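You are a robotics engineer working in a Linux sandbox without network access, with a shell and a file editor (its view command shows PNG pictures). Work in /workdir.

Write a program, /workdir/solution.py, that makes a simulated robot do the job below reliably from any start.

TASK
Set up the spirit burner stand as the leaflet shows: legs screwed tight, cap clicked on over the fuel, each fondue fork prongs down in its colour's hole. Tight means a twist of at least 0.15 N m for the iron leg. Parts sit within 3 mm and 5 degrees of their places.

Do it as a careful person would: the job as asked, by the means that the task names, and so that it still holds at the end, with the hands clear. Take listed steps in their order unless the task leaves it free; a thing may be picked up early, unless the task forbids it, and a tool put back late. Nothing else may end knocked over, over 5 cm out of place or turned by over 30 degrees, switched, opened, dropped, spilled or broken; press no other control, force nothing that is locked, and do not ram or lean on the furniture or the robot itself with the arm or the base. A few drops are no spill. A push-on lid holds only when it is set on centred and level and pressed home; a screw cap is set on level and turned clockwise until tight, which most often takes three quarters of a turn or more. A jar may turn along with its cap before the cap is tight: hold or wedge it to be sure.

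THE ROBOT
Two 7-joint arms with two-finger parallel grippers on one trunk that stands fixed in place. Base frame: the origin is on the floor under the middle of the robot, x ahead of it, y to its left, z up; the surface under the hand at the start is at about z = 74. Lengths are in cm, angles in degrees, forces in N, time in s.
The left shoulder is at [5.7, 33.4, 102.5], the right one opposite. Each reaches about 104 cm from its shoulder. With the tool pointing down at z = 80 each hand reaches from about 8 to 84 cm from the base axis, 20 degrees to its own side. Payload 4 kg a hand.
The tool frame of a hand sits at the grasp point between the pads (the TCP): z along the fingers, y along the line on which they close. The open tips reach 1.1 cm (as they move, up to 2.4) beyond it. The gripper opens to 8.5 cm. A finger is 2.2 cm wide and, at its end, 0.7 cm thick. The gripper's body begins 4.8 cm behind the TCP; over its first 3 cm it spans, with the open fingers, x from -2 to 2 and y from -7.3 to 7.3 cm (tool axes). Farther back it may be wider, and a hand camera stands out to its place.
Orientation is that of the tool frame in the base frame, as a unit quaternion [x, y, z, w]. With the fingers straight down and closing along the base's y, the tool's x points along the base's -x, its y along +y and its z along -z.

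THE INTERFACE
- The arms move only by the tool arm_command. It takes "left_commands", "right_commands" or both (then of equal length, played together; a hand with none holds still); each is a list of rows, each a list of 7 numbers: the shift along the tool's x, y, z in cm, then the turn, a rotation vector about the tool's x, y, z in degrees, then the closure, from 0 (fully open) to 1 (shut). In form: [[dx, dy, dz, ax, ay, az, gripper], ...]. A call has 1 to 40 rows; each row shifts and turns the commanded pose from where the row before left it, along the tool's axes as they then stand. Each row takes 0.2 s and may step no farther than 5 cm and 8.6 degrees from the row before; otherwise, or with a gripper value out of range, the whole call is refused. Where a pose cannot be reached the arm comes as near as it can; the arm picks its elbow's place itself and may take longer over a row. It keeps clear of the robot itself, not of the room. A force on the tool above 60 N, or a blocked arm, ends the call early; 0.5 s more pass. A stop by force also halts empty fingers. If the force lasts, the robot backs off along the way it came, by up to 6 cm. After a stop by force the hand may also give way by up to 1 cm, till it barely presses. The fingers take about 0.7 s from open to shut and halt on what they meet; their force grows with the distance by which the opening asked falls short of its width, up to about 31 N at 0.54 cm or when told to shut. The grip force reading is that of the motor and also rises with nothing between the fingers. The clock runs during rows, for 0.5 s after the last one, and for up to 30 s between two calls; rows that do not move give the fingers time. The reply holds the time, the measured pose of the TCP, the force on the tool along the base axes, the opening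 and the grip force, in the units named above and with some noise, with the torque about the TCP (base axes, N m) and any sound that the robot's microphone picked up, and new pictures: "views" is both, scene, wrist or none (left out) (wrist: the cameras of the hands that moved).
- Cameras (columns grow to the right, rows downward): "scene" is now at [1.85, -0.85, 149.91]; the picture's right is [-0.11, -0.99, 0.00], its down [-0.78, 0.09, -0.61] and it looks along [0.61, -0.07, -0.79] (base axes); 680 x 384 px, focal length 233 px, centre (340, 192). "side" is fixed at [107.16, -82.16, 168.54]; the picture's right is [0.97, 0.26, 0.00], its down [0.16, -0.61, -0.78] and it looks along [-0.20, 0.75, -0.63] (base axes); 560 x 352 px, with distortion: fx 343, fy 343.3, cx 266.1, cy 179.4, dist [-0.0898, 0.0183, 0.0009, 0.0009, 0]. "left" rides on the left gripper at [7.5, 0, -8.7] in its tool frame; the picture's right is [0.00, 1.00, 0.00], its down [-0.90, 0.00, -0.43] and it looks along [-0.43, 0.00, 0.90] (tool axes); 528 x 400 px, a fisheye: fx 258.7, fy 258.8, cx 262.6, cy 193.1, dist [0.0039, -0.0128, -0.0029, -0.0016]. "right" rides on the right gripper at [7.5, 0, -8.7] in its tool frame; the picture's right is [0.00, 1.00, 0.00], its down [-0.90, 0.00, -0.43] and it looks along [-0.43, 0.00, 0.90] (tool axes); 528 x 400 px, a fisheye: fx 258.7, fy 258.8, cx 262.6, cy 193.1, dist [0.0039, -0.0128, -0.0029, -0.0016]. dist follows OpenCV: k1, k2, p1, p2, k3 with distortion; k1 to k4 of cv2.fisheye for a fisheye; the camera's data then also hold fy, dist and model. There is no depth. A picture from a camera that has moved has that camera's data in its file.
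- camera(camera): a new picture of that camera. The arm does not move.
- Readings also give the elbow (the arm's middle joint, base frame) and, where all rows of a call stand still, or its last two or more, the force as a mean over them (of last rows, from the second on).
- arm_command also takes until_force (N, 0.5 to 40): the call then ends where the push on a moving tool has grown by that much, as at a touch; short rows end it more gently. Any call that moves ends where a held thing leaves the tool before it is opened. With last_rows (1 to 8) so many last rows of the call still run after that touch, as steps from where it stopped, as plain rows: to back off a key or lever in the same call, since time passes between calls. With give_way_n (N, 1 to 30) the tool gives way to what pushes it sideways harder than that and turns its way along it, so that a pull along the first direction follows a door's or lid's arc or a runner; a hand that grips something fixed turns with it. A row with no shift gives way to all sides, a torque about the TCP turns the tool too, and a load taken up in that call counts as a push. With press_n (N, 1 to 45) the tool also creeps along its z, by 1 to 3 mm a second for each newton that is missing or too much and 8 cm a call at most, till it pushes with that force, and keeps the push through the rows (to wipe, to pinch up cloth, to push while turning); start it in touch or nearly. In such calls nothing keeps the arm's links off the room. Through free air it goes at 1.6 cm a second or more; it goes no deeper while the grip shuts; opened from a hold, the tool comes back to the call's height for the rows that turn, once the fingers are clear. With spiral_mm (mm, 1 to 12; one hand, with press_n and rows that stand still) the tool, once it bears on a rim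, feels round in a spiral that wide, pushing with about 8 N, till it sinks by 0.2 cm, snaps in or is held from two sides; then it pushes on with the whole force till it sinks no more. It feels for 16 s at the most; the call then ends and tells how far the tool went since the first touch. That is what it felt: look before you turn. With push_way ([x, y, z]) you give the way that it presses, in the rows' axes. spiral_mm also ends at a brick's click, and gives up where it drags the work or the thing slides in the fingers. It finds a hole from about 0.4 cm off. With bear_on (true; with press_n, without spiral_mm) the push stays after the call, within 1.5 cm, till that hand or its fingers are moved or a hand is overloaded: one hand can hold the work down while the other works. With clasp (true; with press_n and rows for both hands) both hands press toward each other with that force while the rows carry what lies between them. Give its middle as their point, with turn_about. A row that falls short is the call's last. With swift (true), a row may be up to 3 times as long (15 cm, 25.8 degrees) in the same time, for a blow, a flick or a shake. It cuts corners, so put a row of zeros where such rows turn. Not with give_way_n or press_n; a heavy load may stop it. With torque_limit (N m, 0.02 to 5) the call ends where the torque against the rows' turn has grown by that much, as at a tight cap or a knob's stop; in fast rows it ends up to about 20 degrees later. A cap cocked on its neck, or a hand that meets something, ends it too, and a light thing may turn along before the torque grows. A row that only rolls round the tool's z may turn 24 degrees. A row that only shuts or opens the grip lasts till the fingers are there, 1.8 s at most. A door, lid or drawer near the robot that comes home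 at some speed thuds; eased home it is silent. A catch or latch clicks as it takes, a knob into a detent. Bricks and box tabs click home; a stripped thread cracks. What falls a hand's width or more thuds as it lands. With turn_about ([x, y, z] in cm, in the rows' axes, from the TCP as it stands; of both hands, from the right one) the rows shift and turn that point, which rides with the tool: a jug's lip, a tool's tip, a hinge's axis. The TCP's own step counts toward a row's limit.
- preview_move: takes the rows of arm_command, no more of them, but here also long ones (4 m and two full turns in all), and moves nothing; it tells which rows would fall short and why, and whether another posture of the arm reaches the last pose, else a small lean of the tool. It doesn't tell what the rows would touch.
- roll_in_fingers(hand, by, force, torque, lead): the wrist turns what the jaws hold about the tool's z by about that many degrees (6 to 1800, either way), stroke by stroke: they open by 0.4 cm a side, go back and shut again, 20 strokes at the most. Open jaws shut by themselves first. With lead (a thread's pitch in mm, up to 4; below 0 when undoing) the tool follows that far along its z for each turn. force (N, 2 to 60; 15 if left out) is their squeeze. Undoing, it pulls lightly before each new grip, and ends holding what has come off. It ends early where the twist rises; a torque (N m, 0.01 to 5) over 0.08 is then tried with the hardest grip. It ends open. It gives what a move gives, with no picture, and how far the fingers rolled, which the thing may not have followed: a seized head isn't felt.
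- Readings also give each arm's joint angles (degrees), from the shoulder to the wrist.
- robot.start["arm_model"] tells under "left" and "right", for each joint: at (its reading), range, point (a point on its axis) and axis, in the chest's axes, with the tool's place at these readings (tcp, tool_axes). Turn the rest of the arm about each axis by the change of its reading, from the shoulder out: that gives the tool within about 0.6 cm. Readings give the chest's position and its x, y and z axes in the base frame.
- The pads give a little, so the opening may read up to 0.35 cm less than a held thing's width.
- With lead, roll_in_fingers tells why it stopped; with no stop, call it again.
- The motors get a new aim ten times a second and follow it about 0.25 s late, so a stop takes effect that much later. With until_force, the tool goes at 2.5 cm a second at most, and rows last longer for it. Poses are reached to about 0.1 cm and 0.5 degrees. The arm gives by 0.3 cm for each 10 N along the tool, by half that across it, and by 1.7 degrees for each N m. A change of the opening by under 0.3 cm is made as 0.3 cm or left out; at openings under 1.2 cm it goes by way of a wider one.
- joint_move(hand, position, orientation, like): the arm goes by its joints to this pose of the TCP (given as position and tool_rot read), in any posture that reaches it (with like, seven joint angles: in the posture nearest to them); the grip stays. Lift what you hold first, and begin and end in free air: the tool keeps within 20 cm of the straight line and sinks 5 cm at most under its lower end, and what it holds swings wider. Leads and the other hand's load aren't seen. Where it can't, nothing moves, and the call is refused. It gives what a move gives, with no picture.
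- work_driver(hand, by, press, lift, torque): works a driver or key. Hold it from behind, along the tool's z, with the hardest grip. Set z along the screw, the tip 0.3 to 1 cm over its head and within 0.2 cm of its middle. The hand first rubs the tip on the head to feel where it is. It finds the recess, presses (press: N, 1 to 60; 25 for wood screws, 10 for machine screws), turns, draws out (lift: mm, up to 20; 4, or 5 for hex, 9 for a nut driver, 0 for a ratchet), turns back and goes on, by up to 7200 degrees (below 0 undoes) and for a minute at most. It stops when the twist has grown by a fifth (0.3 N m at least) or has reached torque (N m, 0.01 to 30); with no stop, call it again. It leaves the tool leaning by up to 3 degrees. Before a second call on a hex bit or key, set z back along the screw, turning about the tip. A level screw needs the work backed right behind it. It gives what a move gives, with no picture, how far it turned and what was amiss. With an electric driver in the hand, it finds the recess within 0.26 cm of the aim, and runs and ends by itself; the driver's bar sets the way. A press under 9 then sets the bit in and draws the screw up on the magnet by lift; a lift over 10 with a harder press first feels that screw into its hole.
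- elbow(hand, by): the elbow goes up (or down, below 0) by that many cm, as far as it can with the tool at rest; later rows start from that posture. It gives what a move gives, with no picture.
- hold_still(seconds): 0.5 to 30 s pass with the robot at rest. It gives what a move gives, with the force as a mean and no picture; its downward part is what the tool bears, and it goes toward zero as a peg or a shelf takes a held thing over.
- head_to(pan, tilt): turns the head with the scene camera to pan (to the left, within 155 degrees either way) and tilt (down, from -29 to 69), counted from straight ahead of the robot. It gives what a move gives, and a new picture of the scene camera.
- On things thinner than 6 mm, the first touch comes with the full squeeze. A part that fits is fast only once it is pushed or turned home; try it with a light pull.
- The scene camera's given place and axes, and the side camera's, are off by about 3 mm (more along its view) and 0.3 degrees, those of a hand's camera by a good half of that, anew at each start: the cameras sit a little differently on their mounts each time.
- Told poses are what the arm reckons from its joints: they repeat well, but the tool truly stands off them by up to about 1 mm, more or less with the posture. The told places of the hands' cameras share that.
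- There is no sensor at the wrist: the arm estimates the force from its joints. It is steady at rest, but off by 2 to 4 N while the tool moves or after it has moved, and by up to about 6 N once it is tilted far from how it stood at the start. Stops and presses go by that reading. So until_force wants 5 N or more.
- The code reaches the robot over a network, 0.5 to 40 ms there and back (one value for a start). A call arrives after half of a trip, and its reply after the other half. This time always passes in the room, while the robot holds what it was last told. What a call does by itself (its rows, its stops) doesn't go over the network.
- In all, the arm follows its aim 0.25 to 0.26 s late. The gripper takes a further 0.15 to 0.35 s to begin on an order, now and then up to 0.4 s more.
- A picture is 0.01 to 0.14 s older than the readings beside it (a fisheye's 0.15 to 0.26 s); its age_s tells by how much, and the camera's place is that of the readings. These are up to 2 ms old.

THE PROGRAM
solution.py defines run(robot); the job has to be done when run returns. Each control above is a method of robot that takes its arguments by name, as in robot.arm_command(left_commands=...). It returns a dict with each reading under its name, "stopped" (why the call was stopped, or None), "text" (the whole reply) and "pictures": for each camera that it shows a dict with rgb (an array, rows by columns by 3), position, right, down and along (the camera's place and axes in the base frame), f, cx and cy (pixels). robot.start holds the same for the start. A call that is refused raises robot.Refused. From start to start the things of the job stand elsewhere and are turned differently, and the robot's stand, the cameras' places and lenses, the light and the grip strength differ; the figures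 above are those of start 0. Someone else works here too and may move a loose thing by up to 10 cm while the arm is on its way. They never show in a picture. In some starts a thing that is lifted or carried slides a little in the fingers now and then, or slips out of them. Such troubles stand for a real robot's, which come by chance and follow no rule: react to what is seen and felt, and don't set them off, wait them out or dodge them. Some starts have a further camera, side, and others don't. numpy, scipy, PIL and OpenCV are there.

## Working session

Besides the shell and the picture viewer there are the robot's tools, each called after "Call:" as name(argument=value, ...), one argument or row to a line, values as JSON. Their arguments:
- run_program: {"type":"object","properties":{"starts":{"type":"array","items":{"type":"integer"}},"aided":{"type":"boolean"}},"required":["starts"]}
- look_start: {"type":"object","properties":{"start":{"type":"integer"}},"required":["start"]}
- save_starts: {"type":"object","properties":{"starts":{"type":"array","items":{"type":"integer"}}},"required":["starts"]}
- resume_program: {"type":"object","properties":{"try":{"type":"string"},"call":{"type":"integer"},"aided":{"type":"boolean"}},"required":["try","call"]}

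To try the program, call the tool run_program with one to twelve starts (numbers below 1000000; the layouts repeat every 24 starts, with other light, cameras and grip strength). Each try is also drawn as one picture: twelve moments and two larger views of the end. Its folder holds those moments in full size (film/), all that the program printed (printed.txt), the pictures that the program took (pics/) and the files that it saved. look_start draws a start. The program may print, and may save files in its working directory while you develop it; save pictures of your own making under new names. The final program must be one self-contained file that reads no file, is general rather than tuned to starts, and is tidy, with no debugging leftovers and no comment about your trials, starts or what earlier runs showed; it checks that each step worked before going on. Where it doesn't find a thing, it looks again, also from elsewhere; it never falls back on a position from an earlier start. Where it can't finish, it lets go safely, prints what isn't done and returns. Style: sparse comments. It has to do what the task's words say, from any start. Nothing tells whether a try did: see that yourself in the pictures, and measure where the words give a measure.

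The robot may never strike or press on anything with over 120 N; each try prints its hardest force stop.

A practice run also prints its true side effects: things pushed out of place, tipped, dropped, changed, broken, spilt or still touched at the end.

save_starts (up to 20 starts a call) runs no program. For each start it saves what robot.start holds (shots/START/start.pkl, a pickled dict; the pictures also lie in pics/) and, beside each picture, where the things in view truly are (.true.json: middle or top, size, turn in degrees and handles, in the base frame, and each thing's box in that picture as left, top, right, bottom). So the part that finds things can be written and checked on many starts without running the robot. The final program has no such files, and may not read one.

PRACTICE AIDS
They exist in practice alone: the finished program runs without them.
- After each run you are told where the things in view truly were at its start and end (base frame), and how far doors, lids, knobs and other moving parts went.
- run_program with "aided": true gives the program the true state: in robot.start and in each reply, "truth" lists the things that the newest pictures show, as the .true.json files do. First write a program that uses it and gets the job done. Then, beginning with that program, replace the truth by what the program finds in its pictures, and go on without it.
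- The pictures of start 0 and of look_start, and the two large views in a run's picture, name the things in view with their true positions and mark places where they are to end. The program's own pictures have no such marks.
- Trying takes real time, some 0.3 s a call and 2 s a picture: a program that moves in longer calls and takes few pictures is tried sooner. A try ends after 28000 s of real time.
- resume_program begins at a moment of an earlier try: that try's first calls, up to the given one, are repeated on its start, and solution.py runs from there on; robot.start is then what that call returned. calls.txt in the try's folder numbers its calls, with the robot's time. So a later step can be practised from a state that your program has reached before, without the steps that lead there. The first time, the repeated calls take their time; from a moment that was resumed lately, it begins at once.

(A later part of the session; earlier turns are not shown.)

View /workdir/v/a.png

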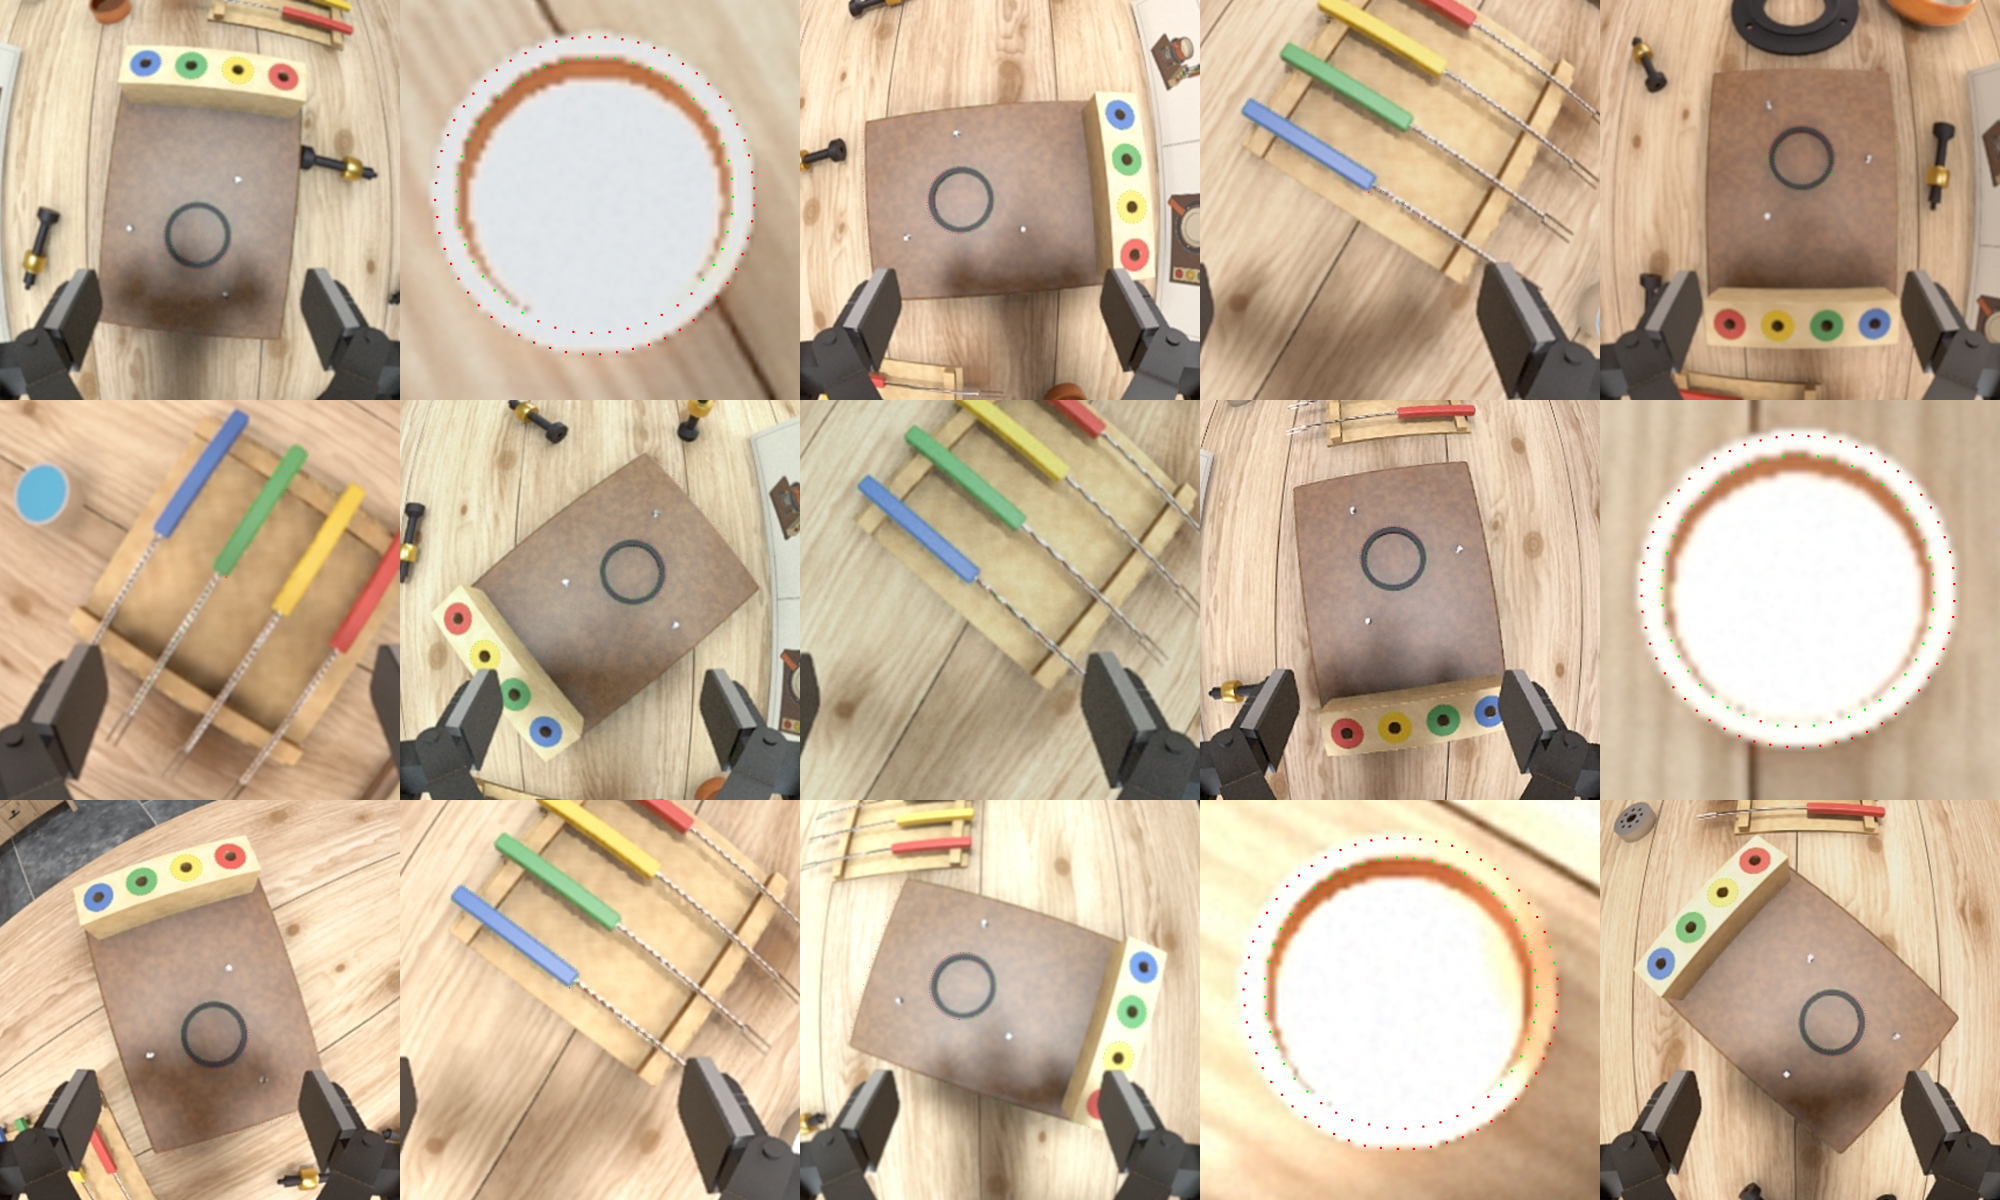

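```bash
cd /workdir; ls; wc -l src/*; cat src/a_base.py src/b_arm.py src/c_view.py
```

```text
base.py
cal0.py
dev_data.py
exp1.py
exp_common.py
geo.py
gripS.pkl
lib.py
looks.pkl
lp.py
mont.py
pics
runs
shots
solution.py
src
start0
t1.py
t2.py
t3.py
t4.py
t5.py
t6.py
tr.py
v
  111 src/a_base.py
   65 src/b_arm.py
  205 src/c_view.py
   99 src/c_wpaint.py
   78 src/d_solid.py
  305 src/e_parts.py
  160 src/f_plan.py
  144 src/g_arm.py
   74 src/h_sight.py
 1241 total
"""Sets up the spirit burner stand: cup, fuel, cap, legs, pot ring, caquelon, forks."""
import copy
import itertools

import cv2
import numpy as np
from scipy import ndimage
from scipy.optimize import least_squares
from scipy.sparse.csgraph import dijkstra
from scipy.spatial.transform import Rotation

X, Y, UP = np.eye(3)
DOWN = np.diag([-1.0, 1.0, -1.0])
HANDS = ("left", "right")
TABLE = 74.0


def vec(*values):
    return np.array(values, float)


def norm(v):
    return np.linalg.norm(v, axis=-1)


def unit(v):
    v = np.asarray(v, float)
    return v / np.maximum(norm(v), 1e-9)[..., None]


def turn(axis, degrees):
    return Rotation.from_rotvec(unit(axis) * np.radians(degrees)).as_matrix()


def heading(degrees):
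    a = np.radians(degrees)
    return np.stack([np.cos(a), np.sin(a), 0 * a], -1)


def bearing(v):
    return np.degrees(np.arctan2(v[1], v[0]))


def wrap(degrees, period=360.0):
    return (degrees + period / 2) % period - period / 2


def between(a, b):
    return np.degrees(np.arccos(np.clip(unit(a) @ unit(b), -1, 1)))


def at_height(p, z):
    return vec(p[0], p[1], z)


def align(a, b):
    """The shortest turn that takes direction a to direction b."""
    axis = np.cross(a, b)
    return turn(axis if norm(axis) > 1e-9 else np.cross(a, [0.6, 0.8, 0.01]), between(a, b))


class Pose:
    def __init__(self, p, R=np.eye(3)):
        self.p, self.R = np.array(p, float), np.array(R, float)

    def __matmul__(self, other):
        if isinstance(other, Pose):
            return Pose(self.p + self.R @ other.p, self.R @ other.R)
        return self.p + np.asarray(other, float) @ self.R.T

    def __add__(self, shift):
        return Pose(self.p + shift, self.R)

    def inverse(self):
        return Pose(-self.R.T @ self.p, self.R.T)

    def back(self, distance):
        return self + -distance * self.z

    def about(self, point, R):
        return Pose(point + R @ (self.p - point), R @ self.R)

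    def twist_to(self, other):
        return Rotation.from_matrix(self.R.T @ other.R).as_rotvec(degrees=True)

    def toward(self, other, part):
        R = Rotation.from_rotvec(self.twist_to(other) * part, degrees=True).as_matrix()
        return Pose(self.p + (other.p - self.p) * part, self.R @ R)

    @property
    def z(self):
        return self.R[:, 2]

    @property
    def yaw(self):
        return bearing(self.R[:, 0])


def flat(p, yaw=0.0):
    return Pose(p, turn(UP, yaw))


def tool_axes(yaw, tilt=0.0):
    """Fingers down, the camera looking toward yaw; tilt swings the fingers that way too."""
    return turn(UP, yaw) @ turn(Y, -tilt) @ DOWN


class Failed(Exception):
    pass


class Kinematics:
    """The arm's chain, reckoned from its straight posture."""

    def __init__(self, model, chest):
        self.low, self.high = np.array(model["range"], float).T
        self.axes = unit(model["axis"]) @ chest.R.T
        self.points = chest @ model["point"]
        self.tcp = chest @ model["tcp"]
        self.tool = Rotation.from_matrix(chest.R @ np.array(model["tool_axes"]).T).as_matrix()
        points, axes, tcp, tool = self.forward(-np.array([model["at"]], float))
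        self.points, self.axes, self.tcp, self.tool = points[0], axes[0], tcp[0], tool[0]
        self.wrist_in_tool = self.tool.T @ (self.points[5] - self.tcp)
        a, b = self.axes[4], self.axes[5]
        self.wrist_frame = np.array([unit(np.cross(b, a)), unit(np.cross(a, np.cross(b, a))), a]).T

    def chain(self, q):
        R = np.broadcast_to(np.eye(3), (len(q), 3, 3))
        t = np.zeros((len(q), 3))
        points, axes = [], []
        for j in range(q.shape[1]):
            points.append(t + R @ self.points[j])
            axes.append(R @ self.axes[j])
            R = R @ Rotation.from_rotvec(np.radians(q[:, j, None]) * self.axes[j]).as_matrix()
            t = points[-1] - R @ self.points[j]
        return np.stack(points, 1), np.stack(axes, 1), t, R

    def forward(self, q):
        points, axes, t, R = self.chain(q)
        return points, axes, t + R @ self.tcp, R @ self.tool

    def inverse(self, p, R, swivel, flip):
        """Joint angles for many poses at a given third joint and wrist side, and which exist."""
        wrist = p + R @ self.wrist_in_tool
        d = wrist - self.points[1]
        upper, fore = norm(self.points[3] - self.points[1]), norm(self.points[5] - self.points[3])
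        span = np.clip(norm(d), 20, upper + fore - 0.2)
        bend = np.arccos((span ** 2 - upper ** 2 - fore ** 2) / (2 * upper * fore))
        q = np.zeros((len(p), 4))
        q[:, 2], q[:, 3] = swivel, np.degrees(bend)
        _, _, t, F = self.chain(q)
        w = t + F @ self.points[5] - self.points[1]
        lean = np.arccos(np.clip(d[:, 2] / np.hypot(w[:, 0], w[:, 2]), -1, 1))
        q[:, 1] = np.degrees(lean - np.arctan2(w[:, 0], w[:, 2]))
        out = np.arctan2(w[:, 1], np.hypot(w[:, 0], w[:, 2]) * np.sin(lean))
        q[:, 0] = np.degrees(np.arctan2(d[:, 1], d[:, 0]) - out) * np.sign(self.axes[0, 2])
        free = [0, 1, 3]
        for _ in range(5):
            points, axes, t, F = self.chain(q)
            w = t + F @ self.points[5]
            miss = wrist - w
            J = np.cross(axes[:, free], w[:, None] - points[:, free])
            step = np.linalg.solve(J @ J.transpose(0, 2, 1) + 0.5 * np.eye(3), J @ miss[..., None])
            q[:, free] += np.clip(np.degrees(step[..., 0]), -10, 10)
        M = self.wrist_frame.T @ F.transpose(0, 2, 1) @ R @ self.tool.T @ self.wrist_frame
        side = np.where(flip, -1.0, 1.0)
        rest = np.degrees([np.arctan2(side * M[:, 1, 2], side * M[:, 0, 2]),
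                           side * np.arccos(np.clip(M[:, 2, 2], -1, 1)),
                           np.arctan2(side * M[:, 2, 1], -side * M[:, 2, 0])]).T
        q = wrap(np.c_[q, rest])
        return q, norm(miss) < 0.3

    def margin(self, q):
        return np.minimum(q - self.low, self.high - q)


MOUNT = Pose([7.505, 0, -8.74], np.array([[0, 1, 0], [-0.9028, 0, -0.43], [-0.43, 0, 0.9028]]).T)
MOUNT.R = Rotation.from_matrix(MOUNT.R).as_matrix()


def finger_tip(opening):
    """How far the finger tips reach beyond the TCP."""
    return np.interp(opening, [0, 1.7, 3.4, 5.1, 6.8, 8.5], [2.42, 2.42, 2.3, 2.06, 1.67, 1.1])


def box_edges(low, high, count=7):
    grid = np.array(list(itertools.product(np.linspace(0, 1, count), repeat=3)))
    grid = grid[((grid == 0) | (grid == 1)).sum(1) >= 2]
    return np.array(low) + grid * (np.array(high) - np.array(low))


class View:
    """One picture with its camera's geometry; a hand's view knows the tool's pose too."""

    def __init__(self, picture, mount=MOUNT, opening=None):
        self.rgb = np.asarray(picture["rgb"], np.float32)[..., :3]
        axes = np.array([picture["right"], picture["down"], picture["along"]], float).T
        self.pose = Pose(picture["position"], Rotation.from_matrix(axes).as_matrix())
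        self.focal = vec(picture["f"], picture.get("fy", picture["f"]))
        self.centre = vec(picture["cx"], picture["cy"])
        self.lens = picture["dist"] if picture.get("model") == "fisheye" else None
        self.free = np.zeros(self.rgb.shape[:2], np.uint8)
        self.free[2:-2, 2:-2] = 1
        self.tool = None
        if self.lens is not None:
            rows, columns = np.indices(self.free.shape)
            self.free[np.hypot(columns - self.centre[0], rows - self.centre[1]) > 262] = 0
            self.tool = self.pose @ MOUNT.inverse()
            self.pose = self.tool @ mount
            if opening is not None:
                self.hide_gripper(opening)

    def bent(self, angle):
        return angle * np.polyval([*self.lens[::-1], 1], angle * angle)

    def project(self, points):
        local = (np.asarray(points, float) - self.pose.p) @ self.pose.R
        if self.lens is None:
            return self.centre + self.focal * local[..., :2] / np.maximum(local[..., 2:], 1e-3)
        off = norm(local[..., :2]) + 1e-12
        angle = np.minimum(np.arctan2(off, local[..., 2]), 1.6)
        return self.centre + self.focal * local[..., :2] * (self.bent(angle) / off)[..., None]

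    def rays(self, pixels):
        off = (np.asarray(pixels, float) - self.centre) / self.focal
        if self.lens is None:
            return unit(np.concatenate([off, np.ones_like(off[..., :1])], -1)) @ self.pose.R.T
        angle = radius = norm(off)[..., None] + 1e-9
        for _ in range(8):
            angle = angle * radius / self.bent(angle)
        return np.concatenate([off / radius * np.sin(angle), np.cos(angle)], -1) @ self.pose.R.T

    def on_level(self, pixels, z):
        rays = self.rays(pixels)
        return self.pose.p + rays * (z - self.pose.p[2]) / np.minimum(rays[..., 2:], -1e-3)

    def sample(self, image, pixels):
        grid = np.clip(pixels, -9, 9999).astype(np.float32)
        shape = grid.shape[:-1]
        grid = grid.reshape(-1, shape[-1], 2)
        values = cv2.remap(image, grid[..., 0], grid[..., 1], cv2.INTER_LINEAR)
        return values.reshape(shape + image.shape[2:])

    def sees(self, pixels):
        return self.sample(self.free, pixels) > 0

    def hide(self, points, border=3):
        hull = cv2.convexHull(np.round(self.project(points)).astype(np.int32).clip(-3000, 3000))
        cv2.fillConvexPoly(self.free, hull, 0)
        cv2.polylines(self.free, [hull], True, 0, 2 * border + 1)

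    def hide_gripper(self, opening):
        half, tip = opening / 2, finger_tip(opening)
        root = box_edges([-1.95, 0.6, -8], [1.95, 2.0, -7.5])
        knuckle = box_edges([-1.95, half + 0.3, tip - 5.2], [1.95, half + 1.4, tip - 4.1])
        link = box_edges([-1.4, half + 1, tip - 5.6], [1.4, half + 3.2, tip - 4.2])
        parts = (box_edges([-1.1, half, tip - 3.8], [1.1, half + 0.8, tip]),
                 box_edges([-0.7, half + 0.5, tip - 4.5], [0.8, half + 1.5, tip - 0.9]),
                 np.r_[root, knuckle], np.r_[root + [0, 4.5, 0], link], np.r_[root, link],
                 box_edges([-1.7, 0, -8], [1.7, 2.6, -4.8]))
        for part, side in itertools.product(parts, (1, -1)):
            self.hide(self.tool @ (part * [1, side, 1]))


BRIGHT = vec(1, 1, 1) / 3
DARK = -BRIGHT


def edge(points, tangent, outward, tone):
    """Edge samples, one row each; tone weighs red, green, blue so that the inside is higher."""
    return np.hstack(np.broadcast_arrays(np.asarray(points, float), tangent, outward, tone))


def segment(a, b, outward, tone, spacing=0.4):
    a, b = np.array(a, float), np.array(b, float)
    parts = np.linspace(0, 1, max(2, int(norm(b - a) / spacing) + 1))[:, None]
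    return edge(a + parts * (b - a), unit(b - a), outward, tone)


def circle(radius, z, tone, centre=(0, 0), count=72, inward=False):
    out = heading(np.arange(count) * 360 / count)
    return edge(vec(*centre, z) + radius * out, np.cross(UP, out), -out if inward else out, tone)


def facing(edges, eye):
    """The cosine between each edge's outward way and the way to the eye."""
    return (unit(eye - edges[:, :3]) * edges[:, 6:9]).sum(1)


def wall(top, depth, eye):
    """The outline of a wall below its top edge: its foot where it faces the eye."""
    edges = top.copy()
    edges[facing(top, eye) > 0, 2] -= depth
    return edges


def wire(a, b, width, eye, spacing=0.3):
    """A thin shiny line, lighter or darker than what is behind it; it has no tone."""
    return segment(a, b, width * unit(np.cross(np.subtract(b, a), eye - np.array(a))), (0, 0, 0), spacing)


def edge_profiles(view, edges, pose, reach):
    """How sharply the tone falls outward across each edge, within reach pixels of it."""
    points = pose @ edges[:, :3]
    pixels = view.project(points)
    along = unit(view.project(points + 0.01 * edges[:, 3:6] @ pose.R.T) - pixels)
    normal = along[:, ::-1] * [1, -1]
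    out = 100 * (normal * (view.project(points + 0.01 * edges[:, 6:9] @ pose.R.T) - pixels)).sum(1)
    normal *= np.where(out < 0, -1, 1)[:, None]
    steps = np.arange(-reach - 3, reach + 3.1, 0.5)
    track = pixels[:, None] + steps[:, None] * normal[:, None]

    def across(track, along):
        return sum(view.sample(view.rgb, track + k * along[:, None]) for k in (-1, 0, 1)) / 3

    colours = across(track, along)
    tone = np.einsum("nsc,nc->ns", colours, edges[:, 9:12])
    fall = -5 * ndimage.gaussian_filter1d(tone, 1.6, axis=1, order=1, mode="nearest")
    thin = np.flatnonzero(~edges[:, 9:12].any(1))
    if len(thin):
        aside = (np.maximum(np.abs(out[thin]), 1.6)[:, None] * normal[thin])[:, None]
        left, right = (across(track[thin] + k * aside, along[thin]) for k in (1, -1))
        odd = np.minimum(norm(colours[thin] - left), norm(colours[thin] - right)) - norm(left - right) / 2
        width = np.clip(np.median(np.abs(out[thin])) * 0.6, 1, 5)
        fall[thin] = ndimage.gaussian_filter1d(np.maximum(odd, 0), width, axis=1, mode="nearest")
    level = ndimage.uniform_filter1d(colours.mean(2), 11, axis=1)
    fall = fall / (level + 25) * view.sees(track)
    return pixels, normal, steps[6:-6], fall[:, 6:-6], view.sees(pixels)


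def nudged(pose, x, axes):
    """The pose shifted (cm) and turned (degrees) along the given axes, about its origin."""
    R = Rotation.from_rotvec(axes @ x[3:6], degrees=True).as_matrix()
    return Pose(pose.p + axes @ x[:3], R @ pose.R)


class Fit:
    """Moves a model until its edges lie on those in the views; slack is the spread allowed."""

    def __init__(self, views, outline, pose, slack, reaches=(7, 4, 2.5, 2), axes=np.eye(3), in_sight=None):
        spread = np.maximum(np.r_[slack, 0.25], 1e-5)
        x = np.zeros(7)
        self.pose, self.score, self.count = pose, 0.0, 0
        self.spread = spread[:6]
        for reach in reaches:
            rows = [self.measure(view, outline, pose, x, axes, reach, in_sight) for view in views]
            J, miss, weight, self.edges = (np.concatenate(part) for part in zip(*rows))
            self.count = len(miss)
            if self.count < 8:
                self.score = 0.0
                return
            step = np.zeros(7)
            for scale in np.geomspace(max(reach / 2, 0.6), max(reach / 6, 0.45), 7):
                w = weight / (1 + ((miss - J @ step) / scale) ** 2) ** 2
                H = J.T @ (J * w[:, None]) + np.diag(spread ** -2.0)
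                step = np.linalg.solve(H, J.T @ (w * miss) - x / spread ** 2)
            x = x + step
            self.miss = miss - J @ step
            self.found = (np.abs(self.miss) < 1.0) & (weight > 0.15)
            self.pose, self.score = nudged(pose, x, axes), self.found.mean()
            self.shift, self.spread = x[:6], np.sqrt(np.diag(np.linalg.inv(H)))[:6]

    @staticmethod
    def measure(view, outline, start, x, axes, reach, in_sight):
        pose = nudged(start, x, axes)
        edges = outline(pose.inverse() @ view.pose.p)
        pixels, normal, steps, fall, seen = edge_profiles(view, edges, pose, reach)
        if in_sight is not None:
            seen &= in_sight(pose @ edges[:, :3], view.pose.p)
        peaks = np.where((fall[:, 1:-1] >= fall[:, :-2]) & (fall[:, 1:-1] > fall[:, 2:]), fall[:, 1:-1], 0)
        best = 1 + np.argmax(peaks / (1 + (steps[1:-1] / reach) ** 2), 1)
        row = np.arange(len(edges))
        a, b, c = fall[row, best - 1], fall[row, best], fall[row, best + 1]
        miss = steps[best] + np.clip(0.25 * (a - c) / np.minimum(a - 2 * b + c, -1e-9), -0.3, 0.3) - x[6]
        strength = np.maximum(peaks[row, best - 1], 0)
        J = [((view.project(nudged(start, x + 0.01 * d, axes) @ edges[:, :3]) - pixels) * normal).sum(1) * 100
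             for d in np.eye(7)[:6]]
        weight = strength ** 2 / (strength ** 2 + 0.1 ** 2)
        return np.c_[np.array(J).T, np.ones(len(edges))][seen], miss[seen], weight[seen], edges[seen]
```

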